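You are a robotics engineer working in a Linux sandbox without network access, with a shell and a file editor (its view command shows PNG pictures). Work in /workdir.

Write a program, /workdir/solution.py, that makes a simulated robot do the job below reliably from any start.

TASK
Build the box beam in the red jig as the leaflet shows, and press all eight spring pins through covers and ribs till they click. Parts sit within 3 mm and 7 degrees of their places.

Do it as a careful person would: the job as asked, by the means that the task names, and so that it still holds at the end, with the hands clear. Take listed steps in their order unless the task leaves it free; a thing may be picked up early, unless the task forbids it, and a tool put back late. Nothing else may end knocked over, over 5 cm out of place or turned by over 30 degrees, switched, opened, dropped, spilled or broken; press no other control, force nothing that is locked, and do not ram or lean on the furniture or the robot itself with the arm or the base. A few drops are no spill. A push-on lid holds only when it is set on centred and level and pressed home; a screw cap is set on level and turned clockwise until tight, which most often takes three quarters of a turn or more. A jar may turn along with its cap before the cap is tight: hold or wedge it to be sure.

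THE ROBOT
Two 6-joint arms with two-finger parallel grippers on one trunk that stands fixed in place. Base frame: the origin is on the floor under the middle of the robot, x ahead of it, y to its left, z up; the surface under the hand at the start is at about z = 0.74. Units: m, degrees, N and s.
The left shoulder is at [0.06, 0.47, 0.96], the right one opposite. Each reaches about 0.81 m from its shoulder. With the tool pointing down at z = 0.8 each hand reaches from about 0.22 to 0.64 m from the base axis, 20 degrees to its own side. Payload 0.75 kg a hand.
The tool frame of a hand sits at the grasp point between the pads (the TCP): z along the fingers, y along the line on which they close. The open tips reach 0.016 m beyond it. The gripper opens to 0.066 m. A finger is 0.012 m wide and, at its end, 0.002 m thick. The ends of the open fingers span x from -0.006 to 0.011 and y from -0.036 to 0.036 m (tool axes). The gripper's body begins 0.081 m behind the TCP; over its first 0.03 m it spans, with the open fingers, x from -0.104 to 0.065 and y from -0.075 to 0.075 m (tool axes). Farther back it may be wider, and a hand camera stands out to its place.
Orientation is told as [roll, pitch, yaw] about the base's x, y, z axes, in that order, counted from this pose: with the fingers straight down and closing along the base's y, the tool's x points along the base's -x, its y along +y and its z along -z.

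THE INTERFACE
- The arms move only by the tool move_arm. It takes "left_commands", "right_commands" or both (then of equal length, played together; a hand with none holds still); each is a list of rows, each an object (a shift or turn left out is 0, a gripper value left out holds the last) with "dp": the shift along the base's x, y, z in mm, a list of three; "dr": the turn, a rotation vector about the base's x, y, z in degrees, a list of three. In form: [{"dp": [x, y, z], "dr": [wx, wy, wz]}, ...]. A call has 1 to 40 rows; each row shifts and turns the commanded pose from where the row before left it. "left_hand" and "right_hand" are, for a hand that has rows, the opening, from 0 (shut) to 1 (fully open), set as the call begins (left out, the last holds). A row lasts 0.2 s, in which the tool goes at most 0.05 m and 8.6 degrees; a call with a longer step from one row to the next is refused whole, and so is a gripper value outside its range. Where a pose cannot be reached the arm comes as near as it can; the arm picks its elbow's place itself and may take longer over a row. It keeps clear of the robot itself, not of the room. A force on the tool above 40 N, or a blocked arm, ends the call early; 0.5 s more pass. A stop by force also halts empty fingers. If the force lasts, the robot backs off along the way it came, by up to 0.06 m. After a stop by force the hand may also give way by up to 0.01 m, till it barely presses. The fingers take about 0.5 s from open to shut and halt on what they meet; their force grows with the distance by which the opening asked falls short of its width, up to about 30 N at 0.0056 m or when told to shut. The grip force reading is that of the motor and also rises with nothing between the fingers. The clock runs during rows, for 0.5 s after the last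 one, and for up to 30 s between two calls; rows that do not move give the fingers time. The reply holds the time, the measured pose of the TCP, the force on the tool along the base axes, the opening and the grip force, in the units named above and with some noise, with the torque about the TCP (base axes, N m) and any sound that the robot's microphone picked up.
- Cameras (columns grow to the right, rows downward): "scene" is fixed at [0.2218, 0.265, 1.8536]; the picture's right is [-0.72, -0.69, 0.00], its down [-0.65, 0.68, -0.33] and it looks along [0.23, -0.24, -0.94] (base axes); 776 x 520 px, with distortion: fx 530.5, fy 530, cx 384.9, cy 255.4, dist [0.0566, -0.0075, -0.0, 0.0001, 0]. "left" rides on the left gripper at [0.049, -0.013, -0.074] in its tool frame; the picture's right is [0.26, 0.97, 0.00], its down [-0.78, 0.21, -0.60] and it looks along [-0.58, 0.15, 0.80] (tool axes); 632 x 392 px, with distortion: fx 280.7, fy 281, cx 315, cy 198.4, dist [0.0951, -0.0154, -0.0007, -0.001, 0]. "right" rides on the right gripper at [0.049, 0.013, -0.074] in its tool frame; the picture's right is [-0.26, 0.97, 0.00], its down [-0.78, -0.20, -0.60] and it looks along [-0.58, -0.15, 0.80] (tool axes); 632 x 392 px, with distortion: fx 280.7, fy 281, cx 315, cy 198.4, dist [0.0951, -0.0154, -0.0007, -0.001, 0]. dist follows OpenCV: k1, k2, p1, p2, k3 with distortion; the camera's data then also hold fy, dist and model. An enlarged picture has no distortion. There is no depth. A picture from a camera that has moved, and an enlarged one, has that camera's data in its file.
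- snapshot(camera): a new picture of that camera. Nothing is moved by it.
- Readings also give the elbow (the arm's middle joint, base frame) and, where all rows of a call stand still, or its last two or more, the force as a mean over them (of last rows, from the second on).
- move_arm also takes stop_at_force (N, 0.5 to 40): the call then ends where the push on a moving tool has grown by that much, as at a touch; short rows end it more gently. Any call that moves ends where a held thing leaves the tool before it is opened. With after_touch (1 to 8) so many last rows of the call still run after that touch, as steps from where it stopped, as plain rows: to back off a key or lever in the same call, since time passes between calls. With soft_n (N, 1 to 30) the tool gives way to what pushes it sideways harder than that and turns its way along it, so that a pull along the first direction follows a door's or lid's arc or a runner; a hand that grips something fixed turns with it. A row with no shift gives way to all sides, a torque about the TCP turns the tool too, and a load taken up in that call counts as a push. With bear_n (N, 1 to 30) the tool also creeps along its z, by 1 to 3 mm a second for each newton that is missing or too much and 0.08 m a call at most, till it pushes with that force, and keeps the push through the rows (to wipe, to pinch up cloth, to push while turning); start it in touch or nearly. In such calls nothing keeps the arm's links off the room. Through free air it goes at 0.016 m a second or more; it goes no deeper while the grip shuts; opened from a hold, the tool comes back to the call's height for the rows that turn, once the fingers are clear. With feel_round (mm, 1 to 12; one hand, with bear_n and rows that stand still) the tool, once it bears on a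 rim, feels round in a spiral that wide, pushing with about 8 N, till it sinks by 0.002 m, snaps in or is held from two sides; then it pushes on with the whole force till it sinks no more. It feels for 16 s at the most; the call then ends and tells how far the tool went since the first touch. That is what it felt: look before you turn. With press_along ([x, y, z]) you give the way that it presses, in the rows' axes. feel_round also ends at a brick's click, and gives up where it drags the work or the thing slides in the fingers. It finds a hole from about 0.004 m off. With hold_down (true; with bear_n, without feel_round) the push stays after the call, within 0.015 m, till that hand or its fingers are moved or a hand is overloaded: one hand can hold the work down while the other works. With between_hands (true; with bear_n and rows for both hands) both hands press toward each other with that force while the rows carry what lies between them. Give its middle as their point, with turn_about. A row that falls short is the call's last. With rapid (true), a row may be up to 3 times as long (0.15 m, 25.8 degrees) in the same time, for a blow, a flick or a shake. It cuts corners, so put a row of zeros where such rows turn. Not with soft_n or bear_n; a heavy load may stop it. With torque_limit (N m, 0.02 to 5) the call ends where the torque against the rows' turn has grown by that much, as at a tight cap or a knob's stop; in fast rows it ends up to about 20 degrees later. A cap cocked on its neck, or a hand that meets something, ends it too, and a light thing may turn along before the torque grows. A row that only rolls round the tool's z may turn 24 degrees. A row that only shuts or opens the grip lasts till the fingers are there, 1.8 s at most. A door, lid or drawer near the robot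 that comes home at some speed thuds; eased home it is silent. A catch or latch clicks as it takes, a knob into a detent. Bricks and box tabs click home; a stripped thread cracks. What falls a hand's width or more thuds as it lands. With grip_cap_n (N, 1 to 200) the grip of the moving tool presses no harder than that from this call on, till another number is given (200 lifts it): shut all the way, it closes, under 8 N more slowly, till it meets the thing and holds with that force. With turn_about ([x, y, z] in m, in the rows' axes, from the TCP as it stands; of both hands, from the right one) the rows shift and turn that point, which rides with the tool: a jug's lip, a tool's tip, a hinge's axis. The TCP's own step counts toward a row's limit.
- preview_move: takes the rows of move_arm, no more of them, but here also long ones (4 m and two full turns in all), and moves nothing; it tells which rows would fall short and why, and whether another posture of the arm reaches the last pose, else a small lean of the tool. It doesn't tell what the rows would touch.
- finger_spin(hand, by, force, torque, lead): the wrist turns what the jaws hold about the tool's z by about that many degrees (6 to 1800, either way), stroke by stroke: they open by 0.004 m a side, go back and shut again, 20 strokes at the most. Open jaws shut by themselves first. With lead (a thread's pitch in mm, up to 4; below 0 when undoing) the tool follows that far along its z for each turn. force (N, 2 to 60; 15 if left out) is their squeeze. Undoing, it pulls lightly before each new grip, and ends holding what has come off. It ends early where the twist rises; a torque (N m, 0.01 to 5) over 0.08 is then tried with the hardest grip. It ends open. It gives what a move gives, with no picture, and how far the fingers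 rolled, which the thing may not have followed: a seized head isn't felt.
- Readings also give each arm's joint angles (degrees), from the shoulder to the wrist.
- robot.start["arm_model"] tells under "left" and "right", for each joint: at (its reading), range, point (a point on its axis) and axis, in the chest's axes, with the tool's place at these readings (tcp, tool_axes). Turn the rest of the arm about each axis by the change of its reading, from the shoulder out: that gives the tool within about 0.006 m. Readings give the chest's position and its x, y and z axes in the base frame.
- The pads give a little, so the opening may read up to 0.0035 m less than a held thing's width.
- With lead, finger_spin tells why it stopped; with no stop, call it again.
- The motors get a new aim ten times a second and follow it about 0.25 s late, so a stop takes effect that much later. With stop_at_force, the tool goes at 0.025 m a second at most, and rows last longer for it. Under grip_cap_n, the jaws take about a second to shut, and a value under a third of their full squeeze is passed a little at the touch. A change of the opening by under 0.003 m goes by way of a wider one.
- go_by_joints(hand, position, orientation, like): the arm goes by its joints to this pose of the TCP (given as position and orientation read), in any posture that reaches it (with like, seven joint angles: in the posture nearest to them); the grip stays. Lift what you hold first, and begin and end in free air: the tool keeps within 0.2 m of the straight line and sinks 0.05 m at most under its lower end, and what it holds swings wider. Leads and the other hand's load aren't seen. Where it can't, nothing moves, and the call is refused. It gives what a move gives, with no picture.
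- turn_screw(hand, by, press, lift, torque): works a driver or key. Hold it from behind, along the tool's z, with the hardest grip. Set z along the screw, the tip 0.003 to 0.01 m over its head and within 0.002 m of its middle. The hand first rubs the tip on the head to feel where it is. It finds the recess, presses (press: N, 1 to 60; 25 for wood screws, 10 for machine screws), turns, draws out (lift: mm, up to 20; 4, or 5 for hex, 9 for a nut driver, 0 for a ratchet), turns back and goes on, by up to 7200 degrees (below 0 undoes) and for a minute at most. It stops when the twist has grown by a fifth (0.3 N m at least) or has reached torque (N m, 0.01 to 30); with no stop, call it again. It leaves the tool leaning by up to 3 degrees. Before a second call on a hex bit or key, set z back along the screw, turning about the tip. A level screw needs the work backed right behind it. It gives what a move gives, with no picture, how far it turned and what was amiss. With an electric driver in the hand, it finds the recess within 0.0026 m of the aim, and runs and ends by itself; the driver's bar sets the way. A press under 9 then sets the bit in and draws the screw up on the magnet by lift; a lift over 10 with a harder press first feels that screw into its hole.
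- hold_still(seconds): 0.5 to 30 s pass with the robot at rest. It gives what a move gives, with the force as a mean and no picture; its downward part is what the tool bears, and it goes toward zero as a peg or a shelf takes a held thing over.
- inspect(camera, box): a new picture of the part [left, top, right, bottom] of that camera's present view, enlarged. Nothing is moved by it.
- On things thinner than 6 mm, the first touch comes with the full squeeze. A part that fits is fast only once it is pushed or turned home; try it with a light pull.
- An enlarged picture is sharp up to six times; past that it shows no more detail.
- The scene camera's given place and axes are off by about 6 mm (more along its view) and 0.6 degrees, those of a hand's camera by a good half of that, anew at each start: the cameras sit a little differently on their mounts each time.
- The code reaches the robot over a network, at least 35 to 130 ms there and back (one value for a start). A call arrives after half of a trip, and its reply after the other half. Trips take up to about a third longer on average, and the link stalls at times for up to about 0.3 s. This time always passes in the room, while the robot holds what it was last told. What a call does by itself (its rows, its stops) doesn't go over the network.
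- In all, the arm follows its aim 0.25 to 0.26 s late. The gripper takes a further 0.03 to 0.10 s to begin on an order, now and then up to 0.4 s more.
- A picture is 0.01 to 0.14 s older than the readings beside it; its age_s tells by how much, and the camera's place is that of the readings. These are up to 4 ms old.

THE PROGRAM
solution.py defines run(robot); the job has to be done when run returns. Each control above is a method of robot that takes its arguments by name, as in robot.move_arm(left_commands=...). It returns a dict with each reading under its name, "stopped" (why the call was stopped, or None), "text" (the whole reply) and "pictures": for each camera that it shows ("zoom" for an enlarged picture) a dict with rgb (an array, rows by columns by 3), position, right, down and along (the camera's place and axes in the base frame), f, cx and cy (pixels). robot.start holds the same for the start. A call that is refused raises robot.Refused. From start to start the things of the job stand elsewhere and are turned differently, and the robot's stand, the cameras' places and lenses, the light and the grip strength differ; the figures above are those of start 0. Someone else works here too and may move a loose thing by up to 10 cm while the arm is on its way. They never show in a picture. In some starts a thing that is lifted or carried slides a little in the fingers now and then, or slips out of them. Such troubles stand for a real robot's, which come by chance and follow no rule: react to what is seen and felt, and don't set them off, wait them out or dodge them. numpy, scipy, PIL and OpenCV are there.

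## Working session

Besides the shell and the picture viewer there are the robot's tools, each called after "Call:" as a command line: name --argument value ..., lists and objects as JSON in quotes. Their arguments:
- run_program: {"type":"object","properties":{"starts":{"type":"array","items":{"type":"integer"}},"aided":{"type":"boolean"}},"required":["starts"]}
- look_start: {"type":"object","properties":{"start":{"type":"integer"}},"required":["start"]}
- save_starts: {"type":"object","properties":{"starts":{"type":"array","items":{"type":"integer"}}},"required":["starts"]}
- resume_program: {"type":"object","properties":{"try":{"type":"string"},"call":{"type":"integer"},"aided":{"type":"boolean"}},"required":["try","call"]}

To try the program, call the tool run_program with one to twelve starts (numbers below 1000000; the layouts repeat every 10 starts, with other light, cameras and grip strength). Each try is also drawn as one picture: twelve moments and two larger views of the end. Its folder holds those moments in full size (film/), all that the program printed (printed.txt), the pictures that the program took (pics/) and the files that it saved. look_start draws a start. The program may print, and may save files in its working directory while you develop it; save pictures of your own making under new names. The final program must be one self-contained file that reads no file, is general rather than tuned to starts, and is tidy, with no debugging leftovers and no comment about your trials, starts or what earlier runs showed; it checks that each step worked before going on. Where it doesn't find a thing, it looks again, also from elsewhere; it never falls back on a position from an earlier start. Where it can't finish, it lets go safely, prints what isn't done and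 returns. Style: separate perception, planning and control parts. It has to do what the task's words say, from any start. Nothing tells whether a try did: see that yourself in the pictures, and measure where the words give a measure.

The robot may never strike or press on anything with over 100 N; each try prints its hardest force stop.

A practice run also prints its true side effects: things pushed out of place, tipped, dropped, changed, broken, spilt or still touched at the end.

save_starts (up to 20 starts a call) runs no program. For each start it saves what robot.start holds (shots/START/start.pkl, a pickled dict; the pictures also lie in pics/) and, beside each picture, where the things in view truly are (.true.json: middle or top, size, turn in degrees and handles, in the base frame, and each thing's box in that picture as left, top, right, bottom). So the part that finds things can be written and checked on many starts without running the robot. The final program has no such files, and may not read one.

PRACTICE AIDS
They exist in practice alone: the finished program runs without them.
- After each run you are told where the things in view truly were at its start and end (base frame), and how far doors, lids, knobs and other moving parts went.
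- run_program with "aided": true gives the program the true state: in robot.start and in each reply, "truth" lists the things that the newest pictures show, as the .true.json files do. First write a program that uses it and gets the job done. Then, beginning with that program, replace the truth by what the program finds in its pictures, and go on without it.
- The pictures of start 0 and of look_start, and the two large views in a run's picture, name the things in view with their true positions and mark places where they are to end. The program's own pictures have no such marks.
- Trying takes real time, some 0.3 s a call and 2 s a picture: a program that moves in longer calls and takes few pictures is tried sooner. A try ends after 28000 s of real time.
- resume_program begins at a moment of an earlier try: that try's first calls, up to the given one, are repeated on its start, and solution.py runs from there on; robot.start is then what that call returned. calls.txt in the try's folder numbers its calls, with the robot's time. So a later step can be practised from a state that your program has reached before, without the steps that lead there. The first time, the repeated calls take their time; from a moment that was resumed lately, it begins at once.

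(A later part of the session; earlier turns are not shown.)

```bash
cd /workdir; cat src/h_skills.py src/i_job.py
```

```text
# ======================================================================================
# CONTROL: handling the parts
# ======================================================================================

FINGERTIPS = np.array([2.5, 0, 16])
PIN_PROBES = [np.zeros(3)] + [radius * about_z(angle)[:, 0] for radius, angles in
                              ((2.2, (0, 180, 60, 240, 120, 300)), (3.8, (30, 210, 90, 270, 150, 330))) for angle in angles]


class Hands:
    """Picks parts up, passes them on, sets them down and builds them in. A step that fails raises a Setback."""

    def __init__(self, bench):
        self.bench = bench

    def visit(self, thing, side, approach, opening):
        """Brings a hand near a part that lies about, and takes a close look. Gives the arm and how far the part was off."""
        bench, arm, before = self.bench, self.bench.summon(side), thing.at
        lookout = stand_off(arm.model, shifted(thing.at @ approach, 10 * Z), arm.carried(opening), bench.room())
        arm.travel(lookout, bench.room(), opening)
        view = arm.look()
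        for stand in bench.of(PIN_STAND):
            if Room([(stand.kind.shape, stand.at)]).clearance(thing.kind.shape, thing.at, 25) < 25:
                bench.recognise(view, stand)
        if not bench.recognise(view, thing):
            thing.state = "lost"
            bench.refuted.append((thing.kind, thing.at))
            raise Setback(f"the {thing.kind.name} is not where it was")
        thing.sighted = True
        return arm, gap(before, thing.at)

    def reach_down(self, arm, tool, opening, thing, width=0):
        """Brings the fingers down beside a part of some width. If the table would stop one, they close in on the way."""
        landing = (hand_on_table(opening, arm.side, tool)[1] - tool)[2, 3]
        complaint = f"the fingers don't get down beside the {thing.kind.name}"
        arm.glide(shifted(tool, HOVER * Z), shifted(tool, (landing + 11) * Z), opening=opening)
        arm.lower(tool, FINGERTIPS, (landing + 4, landing * (landing > 3)), 3 + landing * (landing <= 3), complaint)
        if landing > 3:
            arm.grip(min(width + 7, opening))
            arm.lower(tool, FINGERTIPS, (1,), landing + 3, complaint)

    def pick_up(self, thing, move):
        """Takes a part. Leaves it if a close look shows that the planned grasp won't do."""
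        arm, surprise = self.visit(thing, move.side, move.approach, move.opening)
        if np.linalg.norm(surprise[3:]) > 30 or not move.still_fits(arm.model, thing.kind, thing.at, self.bench.room(thing)):
            return
        tool = thing.at @ move.approach
        self.reach_down(arm, tool, move.opening, thing, move.grasp.width)
        self.close_on(arm, thing, move.grasp, move.twist.any() or not move.grasp.fine)
        arm.glide(shifted(arm.tool, HOVER * Z))
        self.check_hold(arm, arm.look())

    def push(self, thing, push):
        """Slides a part over the table with the shut fingers."""
        known, (arm, surprise) = thing.sighted, self.visit(thing, push.side, push.approach, 40)
        if np.linalg.norm(surprise) > (6 if known else 1):
            return
        tool, thing.pushes = thing.at @ push.approach, thing.pushes + 1
        self.reach_down(arm, tool, 0, thing)
        arm.glide(shifted(tool, push.way), free=False)
        arm.step_to(shifted(tool, push.way), FINGERTIPS, 0, free=False)
        arm.glide(shifted(arm.tool, HOVER * Z - 4 * unit(push.way)), free=False)
        thing.at, thing.failures, thing.sighted = push.outcome, 0, False
        self.bench.survey()

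    def close_on(self, arm, thing, grasp, any_hold=False):
        """Shuts the fingers on a part, which turns and shifts it to lie square between them.

        They shut gently at first on a pin, which a hard pinch in the wrong place would shoot away.
        Any hold may be kept on a part that is hard to get at: it serves to bring the part to a better place.
        """
        opening, in_hand = arm.opening, inverse(arm.tool) @ thing.at
        if thing.kind is PIN:
            arm.grip(0, 5)
        sound = thing.kind is not PIN or 0.9 * grasp.width < arm.width < grasp.width + 3
        if sound:
            arm.grip(0)
        width = arm.width
        if not (sound and grasp.matches(width)):
            if any_hold and arm.holds_something():
                arm.hold(thing, in_hand, Grasp(grasp.tool, grasp.point, width, fine=False))
            else:
                arm.grip(opening)
            raise Setback(f"the fingers shut to {width:.0f} mm on the {thing.kind.name}")
        closing, pinched = in_hand[:3, :3] @ grasp.tool[:3, 1], carry(in_hand, grasp.point)
        square = turn(unit(np.cross(closing, Y)) * angle_between(closing, Y))
        arm.hold(thing, pose(pinched * [1, 0, 1], square) @ shifted(in_hand, -pinched), grasp)

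    def check_hold(self, arm, view):
        """Sees how the part sits in the fingers now; tells how far it has slid or swung."""
        thing = arm.load
        spreads = [thing.slip_doubt(arm.tool, *slip) for slip in ((0.6, 0.8, 0.6), (3, 6, 2), (8, 25, 4))]
        screens = [(other.kind.shape, other.at) for other in self.bench.of(None, "set")]
        fit = likeliest_fit([view], thing.kind, arm.tool @ thing.in_hand, spreads, screens)
        if not (fit.shows(thing.kind) and arm.holds_something()):
            raise Setback(f"the {thing.kind.name} is not seen in the fingers")
        slide = gap(arm.tool @ thing.in_hand, fit.at)
        thing.at, thing.in_hand = fit.at, inverse(arm.tool) @ fit.at
        return max(np.linalg.norm(slide[:3]), np.linalg.norm(slide[3:]))

    def let_go(self, arm, state):
        """Opens the fingers as far as there is room, and lifts the hand off the part."""
        thing, room = arm.load, self.bench.room()
        thing.at, thing.state, arm.load = arm.tool @ thing.in_hand, state, None
        openings = [min(thing.grasp.width + spare, FULL_OPENING) for spare in SPARES + (4,)]
        roomy = [opening for opening in openings if all(
            room.clearance(hand_shape(opening, arm.side), shifted(arm.tool, rise * Z), 2) > 1.5 for rise in (0, 10, 24))]
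        arm.grip((roomy + openings[-1:])[0])
        self.withdraw(arm)

    def withdraw(self, arm):
        above = raised(arm.model, shifted(arm.tool, HOVER * Z), np.zeros((1, 3)), 0)
        arm.glide(above, stand_off(arm.model, above, arm.carried(), self.bench.room(), 25))

    def set_down(self, arm, destination):
        """Puts the held part on the table. Keeps it if it turns out to have slipped far."""
        thing = arm.load
        arm.travel(shifted(destination @ inverse(thing.in_hand), HOVER * Z), self.bench.room())
        if self.check_hold(arm, arm.look()) > 5:
            return
        tool, point = destination @ inverse(thing.in_hand), thing.kind.middle(thing.in_hand)
        arm.glide(shifted(tool, 22 * Z), shifted(tool, 9 * Z))
        arm.step_to(tool, point, 3)
        arm.step_to(tool, point, -1, free=False)
        self.let_go(arm, "loose")
        thing.at = shifted(destination, (thing.kind.middle(thing.at) - thing.kind.middle(destination)) * [1, 1, 0])
        thing.failures = 0

    def discard(self, arm):
        """Lowers a part onto free table, however it sits in the fingers, and lets it go."""
        tool = dropping_tool(arm.model, self.bench.room(), self.bench.table_edge)
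        arm.travel(shifted(tool, 75 * Z), self.bench.room())
        for height in range(66, 0, -7):
            arm.step_to(tool, FINGERTIPS, height, free=False)
            if arm.height(tool, FINGERTIPS) > height + 3.5:
                break
        self.let_go(arm, "lost")

    def back_off(self, arm):
        """After a setback: lifts the hand clear, and sees whether it still holds its part."""
        if arm.load and not arm.holds_something():
            arm.load.at, arm.load.state, arm.load = arm.tool @ arm.load.in_hand, "lost", None
        arm.glide(raised(arm.model, arm.tool, np.zeros((1, 3)), arm.tool[2, 3] + 45), free=False)
        if arm.load:
            try:
                self.check_hold(arm, arm.look())
            except Setback:
                self.discard(arm)

    def hand_over(self, giver, move):
        """Holds the part out; the other hand looks at it, comes along its fingers and takes it."""
        bench, thing, taker = self.bench, giver.load, self.bench.other(giver)
        giver.travel(move.destination @ inverse(thing.in_hand), bench.room())
        self.check_hold(giver, giver.look())
        tool, opening = thing.at @ move.taker.approach, min(thing.grasp.width + 16, FULL_OPENING)
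        taker.travel(shifted(tool, -90 * tool[:3, 2]), bench.room_for(taker), move.taker.opening)
        try:
            taker.glide(shifted(tool, -45 * tool[:3, 2]))
            fit = fit_shape([taker.look()], thing.kind.shape, thing.at, doubt(3, 1), [(fingers_shape(giver.width), giver.tool)])
            if fit.support < 0.35:
                raise Setback(f"the {taker.side} hand doesn't see the {thing.kind.name} that is held out")
            thing.at, tool = fit.at, fit.at @ move.taker.approach
            taker.glide(shifted(tool, -25 * tool[:3, 2]), tool)
            taker.nudge(taker.miss(tool, 16 * Z))
            self.close_on(taker, thing, move.taker.grasp)
            giver.load = None
            giver.grip(opening)
        finally:
            idle = taker if giver.load else giver
            idle.glide(shifted(idle.tool, -90 * idle.tool[:3, 2]))
            bench.park(idle)
        self.check_hold(taker, taker.look())

    def look_across(self, holder, destination):
        """The other hand looks at a part that is held over its place, from a side that the holder's camera lacks.

        Gives the pose to aim at, which makes up for what the holder's camera has got wrong.
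        """
        bench, thing, other = self.bench, holder.load, self.bench.other(holder)
        tool = best_view(other.model, thing.kind.middle(thing.at), (240, 300, 380), bench.room_for(other),
                         lambda sight: 5 * (1 - abs(sight @ holder.tool[:3, 1])))
        if tool is None:
            return destination
        other.travel(tool, bench.room_for(other), FULL_OPENING)
        holder.take(other.reply)
        thing.at = holder.tool @ thing.in_hand
        view = bench.true_up(other.look(), destination)
        close = other.look(view.box_round(thing.kind.shape, thing.at, 3))
        close.camera = view.camera
        bench.park(other)
        slip, sight = thing.slip_doubt(holder.tool, 4, 8, 1.0), np.r_[unit(thing.at[:3, 3] - close.camera[:3, 3]), 0, 0, 0]
        spread = slip + doubt(0.6, 0.3) + 9 * np.outer(sight, sight)
        fit = fit_shape([close], thing.kind.shape, thing.at, spread, [(fingers_shape(holder.width), holder.tool)])
        if not fit.shows(thing.kind):
            return destination
        return destination @ inverse(nudged(thing.at, slip @ np.linalg.solve(spread, gap(thing.at, fit.at)))) @ thing.at

    def aim_at(self, arm, aim, leeway=4.0):
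        """Looks at the held part and at the beam; gives a pose in the beam as this arm has to aim at it."""
        view = arm.look()
        if self.check_hold(arm, view) > leeway:
            raise Setback(f"the {arm.load.kind.name} has slid in the fingers")
        return self.bench.seen_place(view, aim)

    def build_in(self, arm, goal, destination):
        """Puts the held part in its place. Keeps it if it turns out to have slipped far."""
        bench, thing = self.bench, arm.load
        above = shifted(destination @ inverse(thing.in_hand), (goal.rise + 10) * Z)
        arm.travel(stand_off(arm.model, above, arm.carried(), bench.room(), 25), bench.room())
        view = arm.look()
        if self.check_hold(arm, view) > 5:
            return
        place, aim, arm.sounds = bench.seen_place(view, destination), destination, []
        if thing.kind is BAFFLE or thing.kind is not CHANNEL and thing.failures % 2:
            aim = self.look_across(arm, destination)
        {COVER: self.slip_in, PIN: self.plug_in}.get(thing.kind, self.lower_in)(arm, goal, place @ inverse(destination) @ aim, aim)
        self.let_go(arm, "perched")
        self.check_set(arm, thing, destination)

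    def lower_in(self, arm, goal, place, aim):
        """Lowers a channel, rib or baffle between its guides, which take it the last bit of the way."""
        thing = arm.load
        arm.line_up(place @ inverse(thing.in_hand), thing.in_hand[:3, 3], goal.rise + 3, 3.0 if thing.kind is CHANNEL else 1.0)
        tool, foot = self.aim_at(arm, aim) @ inverse(thing.in_hand), thing.in_hand[:3, 3]
        for height, leeway in ((13, 4), (10, 4), (0, 11.5)) if thing.kind is CHANNEL else ((36, 3.5), (19, 4), (7, 3.5), (0, 8)):
            if arm.height(tool, foot) > height + 1:
                arm.step_to(tool, foot, height, free=False)
            for force in (5, 8, 11):
                if arm.height(tool, foot) > height + leeway:
                    arm.press(force)
                    self.aim_at(arm, aim)
                    tool = shifted(tool, -arm.miss(tool, foot) * [1, 1, 0])
            if arm.height(tool, foot) > height + leeway:
                raise Setback(f"the {thing.kind.name} is held up, {arm.height(tool, foot):.0f} mm short")

    def slip_in(self, arm, goal, place, aim):
        """A cover has no lead-in. It goes in askew and leans on the middle baffle, then on the near wall."""
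        thing = arm.load
        inward = unit(aim[:3, 0] * [1, 1, 0]) * np.sign((self.bench.of(JIG)[0].at - aim)[:3, 3] @ aim[:3, 0])
        near = unit(aim[:3, 1] * [1, 1, 0]) * -np.sign(aim[0, 1])

        def askew(along, aside, pitch, roll):
            step = np.r_[along * inward + aside * near, np.cross(Z, pitch * inward + roll * near)]
            return nudged(place, step) @ inverse(thing.in_hand)

        arm.line_up(askew(-3, -2, 5, 6), thing.in_hand[:3, 3], 41, 1.5)
        place, foot = self.aim_at(arm, aim), thing.in_hand[:3, 3]
        arm.lower(askew(-3, -2, 5, 6), foot, (34, 28), 3, "the cover doesn't get past the middle baffle")
        arm.lower(askew(0.8, -2, 5, 6), foot, (26, 18), 3, "the cover doesn't get past the end baffle")
        arm.glide(shifted(askew(0, -3, 0, 6), 13 * Z), free=False)
        place, foot = self.aim_at(arm, aim), thing.in_hand[:3, 3]
        arm.lower(askew(0, -3.5, 0, 6), foot, (10, 6), 2, "the cover doesn't get past the near wall")
        arm.lower(askew(0, 4, 0, 6), foot, (4.5, 2.5), 3, "the cover doesn't get down on the ribs")

    def plug_in(self, arm, goal, place, aim):
        """Probes for the hole with the pin's tip, then presses the pin in."""
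        thing, surface = arm.load, goal.rise
        for offset in PIN_PROBES[:7 + 6 * (thing.failures > 1)]:
            arm.line_up(shifted(place, offset) @ inverse(thing.in_hand), thing.in_hand[:3, 3], goal.rise + 4, 0.8)
            place = self.aim_at(arm, aim)
            probe, tip = shifted(place, offset) @ inverse(thing.in_hand), thing.in_hand[:3, 3]
            arm.step_to(probe, tip, goal.rise + 1)
            arm.step_to(probe, tip, goal.rise - 3, free=False)
            arm.press(4)
            surface = max(surface, arm.height(probe, tip))
            if arm.height(probe, tip) < surface - 2.7:
                self.aim_at(arm, aim)
                return self.press_in(arm, probe, tip, (8, 11, 14, 17))
        raise Setback("the pin doesn't find its hole")

    def press_in(self, arm, home, point, forces):
        """Bears down on a pin ever harder, till it snaps or a point of the tool has passed its place in the home pose."""
        begin = arm.miss(home, point)
        for force in forces:
            if "snap" in arm.sounds or arm.height(home, point) < -2:
                break
            if np.linalg.norm((arm.miss(home, point) - begin)[:2]) > 4:
                raise Setback("the pin slides aside")
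            arm.press(force)
        arm.press(0)

    def press_home(self, thing, destination):
        """Pinches the plunger of a pin that stands in its hole, and bears down on its collar."""
        bench = self.bench
        move = pressing_move([arm.model for arm in bench.arms], destination, bench.room(thing))
        if move is None:
            raise Setback("no hand gets at the standing pin")
        arm, standing = bench.summon(move.side), thing.at[2, 3] - destination[2, 3]
        above = shifted(destination @ move.approach, (standing + 10) * Z)
        arm.travel(stand_off(arm.model, above, arm.carried(move.opening), bench.room(), 25), bench.room(), move.opening)
        home, point = bench.seen_place(arm.look(), destination) @ move.approach, carry(inverse(move.approach), move.grasp.point)
        arm.line_up(home, point, standing + 10, 1.2)
        arm.lower(home, point, (standing + 5, standing + 1.5), 3, "the fingers don't get down beside the plunger")
        arm.sounds = []
        arm.grip(0)
        try:
            self.press_in(arm, home, point, (8, 11, 14, 17, 20, 24))
        finally:
            arm.grip(move.opening)
        self.withdraw(arm)
        self.check_set(arm, thing, destination)

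    def check_set(self, arm, thing, destination):
        """Looks from two sides, or three if in doubt, whether a part that was let go sits in its place."""
        bench, kind = self.bench, thing.kind
        snapped = kind is PIN and "snap" in arm.sounds
        views = [] if snapped else [bench.true_up(arm.look(), destination)]
        for _ in range(0 if snapped else 2):
            view = bench.look_at(kind.middle(destination), 45, views)
            views += [bench.true_up(view, destination)] if view else []
            fit = likeliest_fit(views, kind, destination, [doubt(0.6, 0.8), doubt(3, 5), doubt(8, 15)], bench.shapes(thing))
            if fit.shows(kind) and kind.agree(fit.at, destination):
                break
        if snapped or fit.shows(kind) and kind.agree(fit.at, destination):
            thing.at, thing.state = fit.at if kind is CHANNEL else destination, "set"
        elif fit.shows(kind):
            thing.at = fit.at
            raise Setback(f"the {kind.name} isn't home")
        else:
            thing.state = "lost"
            raise Setback(f"the {kind.name} is not seen in its place")


# ======================================================================================
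# THE JOB
# ======================================================================================

GOALS = ([Goal(CHANNEL, np.eye(4), 13)]
         + [Goal(RIB, level_pose((x, 0, 2), yaw), 44) for x, yaw in ((33, 0), (95, 180), (-33, 180), (-95, 0))]
         + [Goal(BAFFLE, pose((x, 0, 2)), 44) for x in (128, 0, -128)]
         + [Goal(COVER, pose((x, 0, 40)), 28) for x in (64, -64)]
         + [Goal(PIN, pose((half * x, y, 30.3)), 11.7) for half in (1, -1) for y in (-16.5, 16.5) for x in (94, 34)])
STEPS_PER_GOAL, SETBACKS_PER_GOAL = 70, 14
EASY_TAKING, HARD_TAKING = 5.0, 9.0


class Job:
    """Fills the goals in the leaflet's order. Each step is chosen afresh from what is known of the bench."""

    def __init__(self, robot):
        self.bench = Bench(robot)
        self.hands, self.models = Hands(self.bench), [arm.model for arm in self.bench.arms]
        self.at_hand = None

    def open_goals(self):
        return GOALS[len(self.bench.of(None, "set")):]

    def channel(self):
        """The channel's pose in the jig, which leaves it a little play."""
        seat = shifted(self.bench.of(JIG)[0].at, 10 * Z)
        for placed in self.bench.of(CHANNEL, "set"):
            at = max((placed.at @ twin for twin in CHANNEL.twins), key=lambda at: at[:3, 0] @ seat[:3, 0])
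            return nudged(seat, np.clip(gap(seat, at), -CHANNEL_PLAY, CHANNEL_PLAY))
        return seat

    def goals_before(self, thing):
        return list(itertools.takewhile(lambda goal: goal.kind is not thing.kind, self.open_goals()))

    def planner(self, thing):
        earlier = self.goals_before(thing)
        return Planner(self.models, self.open_goals()[len(earlier)], earlier, self.channel(),
                       self.bench.obstacles(thing), self.bench.table_edge)

    def must_move(self, thing):
        """Whether a part whose turn hasn't come is in the way, or would be hard to get at once the beam has grown."""
        bench, channel = self.bench, self.channel()
        shape, at = self.open_goals()[0].filled(channel)
        if thing.state == "perched" or Room([(thing.kind.shape, thing.at)]).clearance(shape, at, 2) < 2:
            return True
        built = [(other.kind.shape, other.at) for other in bench.of(None, "fixed", "set")]
        later = Room(built + [goal.filled(channel) for goal in self.goals_before(thing)])
        if thing.kind is BAFFLE or thing.failures + thing.pushes > 5:
            return False
        cost = taking_cost(self.models, thing.kind, thing.at, later, HARD_TAKING)
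        return cost > HARD_TAKING or cost > EASY_TAKING and taking_cost(self.models, thing.kind, thing.at, bench.room(thing), cost) < cost - 2

    def take(self, things):
        """Picks up the easiest of these parts; if that is hard or has failed, it is pushed free. False if neither can be done."""
        moves = [(self.planner(thing).from_table(thing.at, thing.failures), thing) for thing in things]
        moves.sort(key=lambda pair: pair[0].rank() + 2 * pair[1].failures if pair[0] else 99 + pair[1].failures)
        for move, thing in moves:
            self.at_hand = thing
            cost = move.taking_cost if move and thing.failures % 4 < 3 else np.inf
            push = cost > EASY_TAKING and thing.state == "loose" and freeing_push(
                self.models, thing.kind, thing.at, self.bench.room(thing), self.bench.table_edge,
                thing.failures % 3 + max(thing.pushes - 2, 0))
            if push and push.cost + 2 < cost:
                self.hands.push(thing, push)
            elif move:
                self.hands.pick_up(thing, move)
            if push or move:
                return True
        return False

    def deliver(self, arm):
        """Takes a held part to its goal, to the other hand, or to a better place on the table."""
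        thing = self.at_hand = arm.load
        planner = self.planner(thing)
        move = planner.from_hand(arm.model, thing.held_grasp())
        if move is None:
            self.hands.discard(arm)
            self.bench.survey()
        elif move.final:
            self.hands.build_in(arm, planner.goal, move.destination)
        elif move.taker:
            self.hands.hand_over(arm, move)
        else:
            self.hands.set_down(arm, move.destination)

    def advance(self):
        """Takes the next step toward the first open goal."""
        bench, goal = self.bench, self.open_goals()[0]
        home = goal.poses(self.channel())[0]
        for arm in bench.arms:
            if arm.load:
                return self.deliver(arm)
        for thing in bench.of(PIN, "perched"):
            if goal.kind is PIN and stands_in_hole(thing.at, home) and thing.failures % 4 < 3:
                self.at_hand = thing
                return self.hands.press_home(thing, home)
        for thing in bench.of(None, "perched", "loose"):
            if thing.kind is not goal.kind and self.must_move(thing) and self.take([thing]):
                return
        things = bench.of(goal.kind, "perched") or bench.of(goal.kind, "loose")
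        if not things:
            raise Setback(f"no {goal.kind.name} is to be seen")
        if not self.take(things):
            raise Setback(f"no hand gets at the {goal.kind.name}")

    def recover(self):
        """After a setback: gets the hands clear, and looks over the table again unless a part is still held."""
        if self.at_hand:
            self.at_hand.failures += 1
        for arm in self.bench.arms:
            if not arm.parked:
                self.hands.back_off(arm)
        if not self.bench.of(None, "held"):
            self.bench.survey()

    def fill(self, goal):
        """Works at a goal; tells whether it got filled."""
        step, setbacks = self.advance, 0
        for _ in range(STEPS_PER_GOAL):
            try:
                step()
                step = self.advance
            except (Setback, ValueError, cv2.error) as setback:
                print(setback)
                step, setbacks = self.recover, setbacks + 1
            if goal not in self.open_goals() or setbacks > SETBACKS_PER_GOAL:
                break
        return goal not in self.open_goals()

    def leave(self):
        """Lays down whatever is held, and takes the hands away."""
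        for arm in self.bench.arms:
            if arm.load:
                self.hands.back_off(arm)
            if arm.load:
                self.hands.discard(arm)
        self.bench.park(*self.bench.arms)


def run(robot):
    job = Job(robot)
    try:
        job.bench.take_stock()
        for goal in GOALS:
            if not job.fill(goal):
                break
        job.leave()
    except Setback as setback:
        print(setback)
    missing = [goal.kind.name for goal in job.open_goals()]
    print("Not done: " + ", ".join(missing) if missing else "The beam is built and all eight pins are home.")
```

```bash
cd /workdir; cat src/c1_fitting.py src/c2_survey.py
```

```text
# ======================================================================================
# PERCEPTION: pictures, and shapes fitted to their edges
# ======================================================================================


class View:
    """A picture without distortion, with its camera's pose (x right, y down, z along the view)."""

    DIRECTIONS = 8

    def __init__(self, picture, camera=None):
        self.f, self.middle = picture["f"], np.array([picture["cx"], picture["cy"]])
        self.rgb = picture["rgb"]
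        if "dist" in picture:
            lens = np.array([[self.f, 0, picture["cx"]], [0, picture["fy"], picture["cy"]], [0, 0, 1]])
            plain = np.array([[self.f, 0, picture["cx"]], [0, self.f, picture["cy"]], [0, 0, 1]])
            maps = cv2.initUndistortRectifyMap(lens, np.array(picture["dist"]), None, plain,
                                               self.rgb.shape[1::-1], cv2.CV_32FC1)
            self.rgb = cv2.remap(self.rgb, *maps, cv2.INTER_LINEAR, borderMode=cv2.BORDER_REPLICATE)
        self.size = np.array(self.rgb.shape[1::-1])
        self.camera = told_camera(picture) if camera is None else camera
        self.screens, self.seen = [], np.ones(self.size[::-1], bool)
        self._slopes, self._maps = None, {}

    def lens(self):
        return np.array([[self.f, 0, self.middle[0]], [0, self.f, self.middle[1]], [0, 0, 1]])

    def round_about(self, shape, at, margin):
        """The part of the picture that shows a shape, with a margin in pixels."""
        pixels = self.project(carry(at, shape.corners()))
        low = np.clip(pixels.min(0) - margin, 0, self.size - 32).astype(int)
        high = np.clip(pixels.max(0) + margin, low + 32, self.size).astype(int)
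        part = View({"f": self.f, "cx": self.middle[0] - low[0], "cy": self.middle[1] - low[1],
                     "rgb": self.rgb[low[1]:high[1], low[0]:high[0]]}, self.camera)
        part.screens = self.screens
        return part

    def box_round(self, shape, at, zoom):
        """The box of an enlarged picture that has a shape in its middle."""
        pixels = self.project(carry(at, shape.corners())).clip(0, self.size)
        size = self.size * np.clip(((np.ptp(pixels, axis=0) + 30) / self.size).max(), 1 / zoom, 1)
        corner = np.clip((pixels.min(0) + pixels.max(0) - size) / 2, 0, self.size - size)
        return np.r_[corner, corner + size].astype(int).tolist()

    def project(self, points):
        local = carry(inverse(self.camera), points)
        return self.middle + self.f * local[..., :2] / np.maximum(local[..., 2:], 1.0)

    def shows(self, pixels, border=3):
        return ((pixels > border) & (pixels < self.size - 1 - border)).all(-1)

    def on_level(self, pixels, height):
        """Where the rays of these pixels meet a level plane."""
        flat = (np.asarray(pixels, float) - self.middle) / self.f
        rays = np.concatenate([flat, np.ones_like(flat[..., :1])], -1) @ self.camera[:3, :3].T
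        return self.camera[:3, 3] + rays * (height - self.camera[2, 3]) / np.minimum(rays[..., 2:], -1e-3)

    def hidden(self, points, screens, margin):
        """Which points lie behind one of the screens, each a (shape, pose)."""
        out = np.zeros(len(points), bool)
        for shape, at in screens:
            back = inverse(at)
            rest = np.flatnonzero(~out)
            out[rest] = shape.hides(carry(back, points[rest]), carry(back, self.camera[:3, 3]), margin)
        return out

    def slopes(self):
        """Slopes of the colours' logarithms along columns and rows, in units of the picture's grain."""
        if self._slopes is None:
            level = cv2.GaussianBlur(np.log(self.rgb.astype(np.float32) + 30), (0, 0), 0.8)
            pair = [cv2.Sobel(level, -1, 1, 0) / 8, cv2.Sobel(level, -1, 0, 1) / 8]
            grain = np.median(np.sqrt((pair[0][::3, ::3] ** 2 + pair[1][::3, ::3] ** 2).sum(-1)))
            self._slopes = [s / max(4 * float(grain), 0.02) for s in pair]
        return self._slopes

    def edge_maps(self, shrink):
        """For each direction, how much of an edge lies near each cell of shrink x shrink pixels."""
        if shrink not in self._maps:
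            gx, gy = self.slopes()
            xx, xy, yy = (cv2.transform(a, np.ones((1, 3), np.float32)) for a in (gx * gx, gx * gy, gy * gy))
            strength = np.sqrt(xx + yy)
            strength = np.maximum(strength - 0.3, 0) / (strength + 1)
            bins = np.rint(np.arctan2(2 * xy, xx - yy) / (2 * np.pi) * self.DIRECTIONS).astype(int) % self.DIRECTIONS
            cell = np.ones((shrink, shrink), np.uint8)
            maps = [cv2.dilate(strength * (bins == k), cell)[shrink // 2::shrink, shrink // 2::shrink]
                    for k in range(self.DIRECTIONS)]
            maps = [np.maximum(maps[k], 0.6 * np.maximum(maps[k - 1], maps[(k + 1) % self.DIRECTIONS]))
                    for k in range(self.DIRECTIONS)]
            self._maps[shrink] = np.array([cv2.GaussianBlur(np.pad(m, 1), (0, 0), 0.7) for m in maps])
        return self._maps[shrink]


def told_camera(picture):
    axes = np.column_stack([picture["right"], picture["down"], picture["along"]])
    return pose(1000 * np.asarray(picture["position"]), Rotation.from_matrix(axes).as_matrix())


class Trace:
    """Points on those edges of a shape that one view sees when the shape has about the given pose."""

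    def __init__(self, view, shape, at, screens=(), count=350):
        self.view = view
        edges = shape.edges_from(carry(inverse(at), view.camera[:3, 3]))
        ends = carry(at, edges)
        depth = np.maximum(((ends - view.camera[:3, 3]) @ view.camera[:3, 2]).mean(1), 30)
        pixels = view.project(ends)
        length = np.minimum(np.linalg.norm(pixels[:, 1] - pixels[:, 0], axis=1),
                            np.linalg.norm(edges[:, 1] - edges[:, 0], axis=1) * view.f / depth * 1.5)
        spacing = np.clip(length.sum() / (4 * count), 3.0, 9.0)
        many = np.where(length > 0.8, np.ceil(length / spacing), 0).astype(int)
        edge = np.repeat(np.arange(len(edges)), many)
        part = (np.arange(len(edge)) - np.repeat(np.cumsum(many) - many, many) + 0.5) / many[edge]
        along = edges[edge, 1] - edges[edge, 0]
        points = edges[edge, 0] + part[:, None] * along
        world = carry(at, points)
        keep = np.flatnonzero(view.shows(view.project(world)) & ((world - view.camera[:3, 3]) @ view.camera[:3, 2] > 20))
        keep = keep[~view.hidden(world[keep], view.screens, 1.0)]
        keep = keep[~view.hidden(world[keep], [(shape, at)], -0.12)]
        keep = keep[~view.hidden(world[keep], screens, -0.12)]
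        self.points, self.along = points[keep], along[keep] / np.linalg.norm(along[keep], axis=1, keepdims=True)
        self.weight = (length / np.maximum(many, 1) / spacing)[edge[keep]]
        self.weight /= np.maximum(self._overlaps(at, spacing) @ self.weight, 1)

    def _overlaps(self, at, spacing):
        """How far each two points stand for the same piece of line in the picture."""
        pixels, normal = (a.astype(np.float32) for a in self.linearise(at)[:2])
        across, along = (np.abs(way @ pixels.T - (way * pixels).sum(1)[:, None]) for way in (normal, normal[:, ::-1] * [1, -1]))
        return np.maximum(1 - along / spacing, 0) * (across < 1.5) * (np.abs(normal @ normal.T) > 0.9)

    def linearise(self, at):
        """Pixels, edge normals, and the pixels' change with a nudge of the pose."""
        camera = self.view.camera
        arm = self.points @ at[:3, :3].T
        local = (arm + at[:3, 3] - camera[:3, 3]) @ camera[:3, :3]
        flat = local[:, :2] / local[:, 2:]
        by_shift = (camera[:3, :2].T[None] - flat[:, :, None] * camera[:3, 2]) * (self.view.f / local[:, 2, None, None])
        by_turn = np.cross(arm[:, None], by_shift) * (np.pi / 180)
        tangent = np.einsum("nij,nj->ni", by_shift, self.along @ at[:3, :3].T)
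        normal = tangent[:, ::-1] * [1, -1] / np.maximum(np.linalg.norm(tangent, axis=1, keepdims=True), 1e-9)
        return self.view.middle + self.view.f * flat, normal, np.concatenate([by_shift, by_turn], 2)

    def match(self, pixels, normal, reach):
        """For each point the offset along its normal to the likeliest edge within reach, and its strength."""
        half = int(np.ceil(2 * reach)) + 1
        offsets = np.arange(-half, half + 1, dtype=np.float32)
        probes = (pixels[:, None] + offsets[:, None] * normal[:, None]).astype(np.float32)
        gx, gy = (cv2.remap(s, probes, None, cv2.INTER_LINEAR) for s in self.view.slopes())
        nx, ny = (normal[:, k, None, None].astype(np.float32) for k in (0, 1))
        across = np.sqrt(((gx * nx + gy * ny) ** 2).sum(-1))
        clean = np.maximum(across - 1.5 * np.sqrt(((gy * nx - gx * ny) ** 2).sum(-1)), 0)[:, 1:-1]
        before, here, after = across[:, :-2], across[:, 1:-1], across[:, 2:]
        strength = np.where((here >= before) & (here > after), clean / (clean + 1), 0)
        best = (strength * np.exp(-0.5 * (offsets[1:-1] / reach) ** 2)).argmax(1)
        pick = (np.arange(len(best)), best)
        bend = np.minimum(before[pick] - 2 * here[pick] + after[pick], -1e-6)
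        return offsets[1:-1][best] + np.clip(0.5 * (before[pick] - after[pick]) / bend, -0.5, 0.5), strength[pick]


class Fit:
    """A fitted pose, its covariance, and the share of its edges (0 to 1) that the pictures bear out.

    Its firmness is that share for the direction of shift that is borne out least.
    """

    def __init__(self, at, spread, support=0.0, firmness=0.0, points=0):
        self.at, self.spread, self.support, self.firmness, self.points = at, spread, support, firmness, points
        self.merit = (2 * support + firmness) / 3

    def shows(self, kind):
        return self.support > 0.6 or self.support > kind.clarity and self.firmness > 0.72 * kind.clarity

    def differs_from(self, other):
        away = gap(other.at, self.at)
        return away @ np.linalg.solve(self.spread + other.spread, away) > 9


def doubt(shift, turns, axes=None, lever=(0, 0, 0)):
    """Covariance of a nudge from standard deviations along and about some axes. The lever leads from pivot to origin."""
    both = np.kron(np.eye(2), np.eye(3) if axes is None else axes[:3, :3])
    both[:3, 3:] = np.cross(both[3:, 3:].T, lever).T * (np.pi / 180)
    return both @ np.diag(np.r_[np.broadcast_to(shift, 3), np.broadcast_to(turns, 3)] ** 2.0) @ both.T


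def refine(traces, at, guess, spread, reaches):
    """Pulls the traced edges onto the pictures' edges, within ever smaller reaches (pixels)."""
    prior = np.linalg.inv(spread)
    for reach in reaches:
        normal_matrix, pull = prior.copy(), prior @ gap(at, guess)
        found, total = np.zeros((3, 3)), 0.5 * np.eye(3)
        for trace in traces:
            pixels, normal, change = trace.linearise(at)
            offset, strength = trace.match(pixels, normal, reach)
            rows = np.einsum("ni,nij->nj", normal, change)
            weight = trace.weight * strength / (1 + (offset / (0.7 * reach)) ** 2) * (0.25 / max(1.0, reach / 1.5))
            normal_matrix += (rows.T * weight) @ rows
            pull += rows.T @ (weight * offset)
            shifts = rows[:, :3] / np.maximum(np.linalg.norm(rows[:, :3], axis=1, keepdims=True), 1e-9)
            found += (shifts.T * trace.weight * strength * np.exp(-0.5 * (offset / 1.2) ** 2)) @ shifts
            total += (shifts.T * trace.weight) @ shifts
        at = nudged(at, np.linalg.solve(normal_matrix, pull))
    support, spare = np.trace(found) / np.trace(total), 0.01 * np.trace(total) * np.eye(3)
    firmness = np.linalg.eigvals(np.linalg.solve(total + spare, found + support * (spare + 0.5 * np.eye(3)))).real.min()
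    return Fit(at, np.linalg.inv(normal_matrix), support, firmness, np.trace(total))


def likely_nudges(traces, at, spread, many):
    """Searches the doubt round a pose from coarse to fine; gives the best distinct nudges."""
    random = np.random.default_rng(1)
    root = np.linalg.cholesky(spread)
    probes = []
    for trace in traces:
        pixels, normal, change = trace.linearise(at)
        some = random.permutation(len(pixels))[:220]
        bins = np.rint(np.arctan2(normal[some, 1], normal[some, 0]) / np.pi * View.DIRECTIONS).astype(int)
        probes.append((trace.view, pixels[some].astype(np.float32), bins % View.DIRECTIONS,
                       (change[some] @ root).astype(np.float32), trace.weight[some] * len(pixels) / len(some)))
    moves = np.concatenate([p[3].reshape(-1, 6) for p in probes])
    gains, modes = np.linalg.eigh(2 * moves.T.astype(float) @ moves / len(moves))
    gains = np.sqrt(np.maximum(gains, 1e-9))

    def scores(draws, shrink):
        total = np.zeros(len(draws))
        for view, pixels, bins, change, weight in probes:
            maps = view.edge_maps(shrink)
            cells = (pixels[:, :, None] + change @ draws.T.astype(np.float32)) / shrink + 1
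            column = np.clip(cells[:, 0], 0, maps.shape[2] - 1).astype(np.int32)
            row = np.clip(cells[:, 1], 0, maps.shape[1] - 1).astype(np.int32)
            total += weight @ maps.ravel()[(bins[:, None] * maps.shape[1] + row) * maps.shape[2] + column]
        return total / sum(p[4].sum() for p in probes) * (1 - 0.006 * (draws ** 2).sum(1))

    def distinct(draws, score, apart, most):
        places, chosen = draws @ modes * gains, []
        score = score.copy()
        while len(chosen) < most and score.max() > -1e8:
            chosen.append(score.argmax())
            score[np.linalg.norm(places - places[chosen[-1]], axis=1) < apart] = -1e9
        return draws[chosen]

    shrink = next((s for s in (2, 4, 8) if np.prod(np.maximum(3 * gains / s, 1)) < 12000), 16)
    draws = np.vstack([np.zeros(6), 1.2 * random.standard_normal((4000, 6))])
    for _ in range(2):
        best = distinct(draws, scores(draws, shrink), 1.5 * shrink, 24)
        jitter = random.standard_normal((len(best), 50, 6)) * np.minimum(0.6 * shrink / gains, 0.6)
        draws = np.vstack([best, (best[:, None] + jitter @ modes.T).reshape(-1, 6)])
    while shrink > 2:
        shrink //= 2
        best = distinct(draws, scores(draws, shrink), 2.0 * shrink, 16)
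        jitter = random.standard_normal((len(best), 70, 6)) * np.minimum(0.7 * shrink / gains, 0.5)
        draws = np.vstack([best, (best[:, None] + jitter @ modes.T).reshape(-1, 6)])
    return distinct(draws, scores(draws, shrink), 3.0, many) @ root.T


def fit_shape(views, shape, guess, spread, screens=(), tries=6):
    """The pose near the guess in which the shape's edges agree best with the views."""

    def traces_at(at):
        return [t for t in (Trace(view, shape, at, screens) for view in views) if len(t.points) >= 12]

    def merit(fit):
        away = gap(guess, fit.at)
        return fit.merit * (1 - 0.004 * away @ np.linalg.solve(spread, away))

    traces = traces_at(guess)
    if not traces:
        return Fit(guess, spread)
    fits = [refine(traces, nudged(guess, step), guess, spread, (3, 2, 1.5, 1.2))
            for step in likely_nudges(traces, guess, spread, tries)]
    finals = []
    for fit in sorted(fits, key=merit, reverse=True)[:2]:
        traces = traces_at(fit.at)
        if traces:
            finals.append(refine(traces, fit.at, guess, spread, (2.5, 2, 1.5, 1.2, 1.0)))
    return max(finals, key=merit) if finals else Fit(guess, spread)


def likeliest_fit(views, kind, guess, spreads, screens=()):
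    """Fits with ever wider doubts. A wider fit counts only if the views bear it out clearly better."""
    fits = []
    for spread in spreads:
        fits.append(fit_shape(views, kind.shape, guess, spread, screens))
        top = max(fits, key=lambda fit: fit.merit)
        if len(fits) > 1 and top.merit > 0.5:
            break
    return next(fit for fit in fits if fit.merit > top.merit - (0.09 if fit.shows(kind) and not fit.differs_from(top) else 0.04))


def top_view(views, low, high, grain):
    """Pictures from one viewpoint, joined into one that looks straight down on a patch of the table."""
    eye = views[0].camera[:3, 3]
    size = np.ceil((np.asarray(high) - low) / grain).astype(int)
    picture = {"f": (eye[2] - TABLE) / grain, "cx": (eye[0] - low[0]) / grain, "cy": (high[1] - eye[1]) / grain,
               "rgb": np.zeros((size[1], size[0], 3), np.uint8)}
    top = View(picture, pose(eye, np.diag([1.0, -1.0, -1.0])))
    top.seen = np.zeros(size[::-1], bool)
    for view in views:
        warp = view.lens() @ view.camera[:3, :3].T @ top.camera[:3, :3] @ np.linalg.inv(top.lens())
        inside = np.pad(np.ones(view.size[::-1] - 6, np.uint8), 3)
        part, inside = (cv2.warpPerspective(image, warp, size, flags=way | cv2.WARP_INVERSE_MAP)
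                        for image, way in ((view.rgb, cv2.INTER_CUBIC), (inside, cv2.INTER_NEAREST)))
        top.rgb[inside > 0] = part[inside > 0]
        top.seen |= inside > 0
    return top


def colour_masks(view):
    """Where the picture has each of the things' colours, once the table's colour is taken as grey."""
    rgb = cv2.GaussianBlur(view.rgb, (0, 0), 1.0).astype(np.float32)
    samples = rgb[::8, ::8][view.seen[::8, ::8]]
    dull = samples[(np.ptp(samples, axis=1) < 0.3 * samples.max(1)) & (samples.max(1) > 60)]
    table = np.median(dull if len(dull) > 50 else samples, axis=0)
    balanced = rgb * np.sqrt(table.mean() / table).astype(np.float32)
    hue, saturation, value = cv2.split(cv2.cvtColor(balanced, cv2.COLOR_RGB2HSV))
    value /= table.mean()
    masks = {
        "red": ((hue < 12) | (hue > 345)) & (saturation > 0.45) & (value > 0.5),
        "orange": (hue > 13) & (hue < 36) & (saturation > 0.5) & (value > 0.3),
        "gold": (hue > 38) & (hue < 70) & (saturation > np.where(value > 1.4, 0.08, 0.22)) & (value > 0.3),
        "blue": (hue > 200) & (hue < 235) & (saturation > 0.33) & (value > 0.4),
        "white": (saturation < 0.2) & (value > 1.3),
    }
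    ground = cv2.resize(cv2.medianBlur(cv2.resize((value * 80).clip(0, 255).astype(np.uint8), None, fx=0.06, fy=0.06), 21),
                        view.size) / np.float32(80)
    marked = (np.abs(value - ground) > 0.2) & (saturation < 0.3)
    masks["plain"] = cv2.morphologyEx(marked.astype(np.uint8), cv2.MORPH_CLOSE, np.ones((9, 9))) > 0
    masks["dark"] = (value < 0.82 * ground) & (saturation < 0.4)
    return {name: mask & view.seen for name, mask in masks.items()}


def silhouette(view, shape, at, size=None, origin=0, shrink=1):
    image = np.zeros(view.size[::-1] if size is None else size[::-1], np.uint8)
    for solid in shape.solids:
        corners = (view.project(carry(at, solid)) - origin) / shrink
        cv2.fillConvexPoly(image, cv2.convexHull(np.rint(8 * corners).clip(-1e6, 1e6).astype(np.int32)), 1, shift=3)
    return image


def outline_matches(view, mask, kind, pixel, reach, rests):
    """Resting poses near a pixel whose silhouettes cover the mask best, as (overlap, pose), the best first."""
    place = view.on_level(pixel, TABLE + 8) - 8 * Z
    scale = view.f / np.linalg.norm(place - view.camera[:3, 3])
    radius = max(np.linalg.norm(carry(rest, kind.shape.corners()), axis=1).max() for rest in rests) * scale * 1.3
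    shrink = max(1.0, radius / 50)
    half, spare = int(radius / shrink) + 4, int(reach * scale / shrink) + 1
    origin = view.project(place) - half * shrink
    warp = np.c_[shrink * np.eye(2), origin - spare * shrink]
    patch = cv2.warpAffine(mask.astype(np.uint8), warp, (2 * (half + spare),) * 2,
                           flags=cv2.INTER_NEAREST | cv2.WARP_INVERSE_MAP).astype(np.float32)
    matches = []
    for rest in rests:
        upright = len(kind.twins) > 1 and abs(rest[2, 2]) > 0.99
        for yaw in range(0, 180 if upright else 360, 6 if radius > 100 * scale else 12):
            at = level_pose(place, yaw) @ rest
            inside = silhouette(view, kind.shape, at, (2 * half, 2 * half), origin, shrink).astype(np.float32)
            rim = cv2.dilate(inside, np.ones((7, 7))) - inside
            _, overlap, _, best = cv2.minMaxLoc(cv2.matchTemplate(patch, inside - 0.7 * rim, cv2.TM_CCORR))
            moved = view.on_level(view.project(place) + (np.array(best) - spare) * shrink, TABLE)
            matches.append((overlap / max(inside.sum(), 1), shifted(at, moved - place)))
    return sorted(matches, key=lambda match: -match[0])


def lay_pin(eye, at, things):
    """A pin seen in this pose from the eye, as it would lie on the table and on the jig or the beam under it."""
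    along = np.array([0, 4, 9, PIN_SHOULDER, 18, 24, 30, 35.4, PIN_COLLAR, PIN_LENGTH]) - 25
    radii = np.array([0.7, 2.1, 2.1, 6, 6, 6, 6, 7, 7, 3.5])
    middle, heading, slopes = carry(at, 25 * Z), unit(at[:3, 2] * [1, 1, 0]), np.radians(np.arange(-30, 31, 1.5))[:, None]
    for _ in range(2):
        places = middle[:2] + along[:, None] * heading[:2]
        ground = np.max([np.full(len(along), TABLE)] + [shape.heights(there, places) for shape, there in things], axis=0)
        ground = np.where(ground > ground.min() + 13, ground.min(), ground)
        heights = (ground + radii * np.cos(slopes) - along * np.sin(slopes)).max(1)
        middle = middle + (eye - middle) * (heights.min() - middle[2]) / (eye[2] - middle[2])
    axis = heading * np.cos(slopes[heights.argmin()]) + Z * np.sin(slopes[heights.argmin()])
    level = np.cross(Z, heading)
    return pose(middle - 25 * axis, np.c_[np.cross(level, axis), level, axis])


def resting_doubt(kind, at, shift, yaw):
    """Doubt about a thing on the table. A pin may lean on something, so its height and slope are less sure."""
    if kind is not PIN:
        return doubt((shift, shift, 1.0), (0.5, 0.5, yaw))
    leaning = abs(PIN.middle(at)[2] - TABLE - 6.3) > 1.2
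    return doubt((shift, shift, 1 + 2 * leaning), (2 + 6 * leaning, 2 + 6 * leaning, yaw), lever=-22 * at[:3, 2])


def resting_guesses(view, mask, kind, pixel, reach, rests, most):
    """Some distinct ones of the resting poses whose silhouettes match, as (overlap, pose)."""
    guesses = []
    for overlap, guess in outline_matches(view, mask, kind, pixel, reach, rests):
        if overlap < 0.2 or len(guesses) >= most:
            break
        if all(np.linalg.norm(gap(guess, other)[3:]) > 25 for _, other in guesses):
            guesses.append((overlap, guess))
            if kind is PIN:
                guesses.append((overlap, guess @ pose((0, 0, 51), turn(180 * X))))
    return guesses


def likeliest_blob(view, mask, kind, rests):
    """The patch of the mask whose size is most like the thing's: its pixels, middle and radius (mm); None if all are small."""
    middle = view.on_level(view.size / 2, TABLE)
    area = silhouette(view, kind.shape, pose(middle) @ rests[0]).sum()
    _, labels, stats, centres = cv2.connectedComponentsWithStats(mask.astype(np.uint8))
    sizes = stats[1:, cv2.CC_STAT_AREA] / area
    if not (sizes > 0.15).any():
        return None
    blob = 1 + np.argmin(np.where(sizes > 0.15, np.abs(np.log(sizes)), np.inf))
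    return labels == blob, centres[blob], min(stats[blob, 2:4].max() * np.linalg.norm(middle - view.camera[:3, 3]) / view.f / 2, 150)


def colour_guesses(view, mask, kind):
    blob = likeliest_blob(view, mask, kind, kind.rests)
    return [guess for _, guess in resting_guesses(view, mask, kind, *blob[1:], kind.rests, 8)] if blob else []


def best_resting_fit(view, mask, kind, pixel, reach, rests, screens):
    """The best fit of a thing that rests near a pixel, trying the poses whose silhouettes match; None if none does."""
    fits = []
    for overlap, guess in resting_guesses(view, mask, kind, pixel, reach, rests, 2 + 2 * (len(rests) > 1)):
        guess = lay_pin(view.camera[:3, 3], guess, screens) if kind is PIN else guess
        part = view.round_about(kind.shape, guess, 25)
        fits.append(fit_shape([part], kind.shape, guess, resting_doubt(kind, guess, 4, 7), screens, 3))
        fits[-1].merit += 0.25 * overlap
    return max(fits, key=lambda fit: fit.merit, default=None)


def leaning_fit(view, kind, guess, screens):
    """The fit of a thing that is seen about as in this pose, but may lean on others or lie on top of them."""
    sight, room = unit(view.camera[:3, 3] - kind.middle(guess)), Room(screens)
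    rise = next((rise for rise in range(0, 70, 3) if room.clearance(kind.shape, shifted(guess, rise * sight), 1) > -1), 0)
    guess = shifted(guess, 0.7 * rise * sight)
    spread = doubt(4, 14, lever=guess[:3, 3] - kind.middle(guess)) + np.outer(*[np.r_[sight, 0, 0, 0] * (4 + 0.3 * rise)] * 2)
    return fit_shape([view.round_about(kind.shape, guess, 60)], kind.shape, guess, spread, screens)


def find_resting(view, mask, kind, rests=None, screens=()):
    """All things of a kind that rest on the table where the mask shows their colour, as fits, the best first."""
    rests, mask, fits = rests or kind.rests, mask.copy(), []
    for _ in range(3 * kind.count + 8):
        blob = likeliest_blob(view, mask, kind, rests)
        if blob is None:
            break
        spent, fit = blob[0], best_resting_fit(view, mask, kind, *blob[1:], rests, screens)
        if fit and fit.support > 0.3:
            fits.append(fit)
            covered = cv2.dilate(silhouette(view, kind.shape, fit.at), np.ones((7, 7))) > 0
            spent = covered if (covered & spent).sum() > 0.04 * covered.sum() else spent
        mask &= ~spent
    fits.sort(key=lambda fit: -fit.merit)
    return [fit for k, fit in enumerate(fits) if not any(kind.overlap(fit.at, other.at) for other in fits[:k])]


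def find_leaflet(view, masks):
    _, labels, stats, _ = cv2.connectedComponentsWithStats(masks["white"].astype(np.uint8))
    for blob in 1 + np.argsort(-stats[1:, cv2.CC_STAT_AREA])[:3]:
        places = view.on_level(np.argwhere(labels == blob)[::5, ::-1], TABLE)
        foot = places[places[:, 0] < places[:, 0].min() + 70]
        if np.ptp(foot[:, 1]) > 300 and foot[:, 0].min() > 500:
            guess = pose((foot[:, 0].min() + 10, (foot[:, 1].min() + foot[:, 1].max()) / 2, TABLE))
            return fit_shape([view], LEAFLET.shape, guess, doubt((12, 15, 1), (0.5, 2, 5))).at
    return None


def find_table_edge(view):
    """The x of the table's near edge in a top view: the farthest line that runs along most of the picture."""
    across = cv2.dilate(np.abs(view.slopes()[0]).max(2), np.ones((1, 13), np.uint8))
    rows = view.size[1]
    strength = np.percentile(across[rows // 5:-rows // 5], 30, axis=0)
    places = view.on_level(np.c_[np.arange(view.size[0]), np.full(view.size[0], rows / 2)], TABLE)[:, 0]
    return max(places[(strength > 0.9) & (places < 380)], default=290.0)
```

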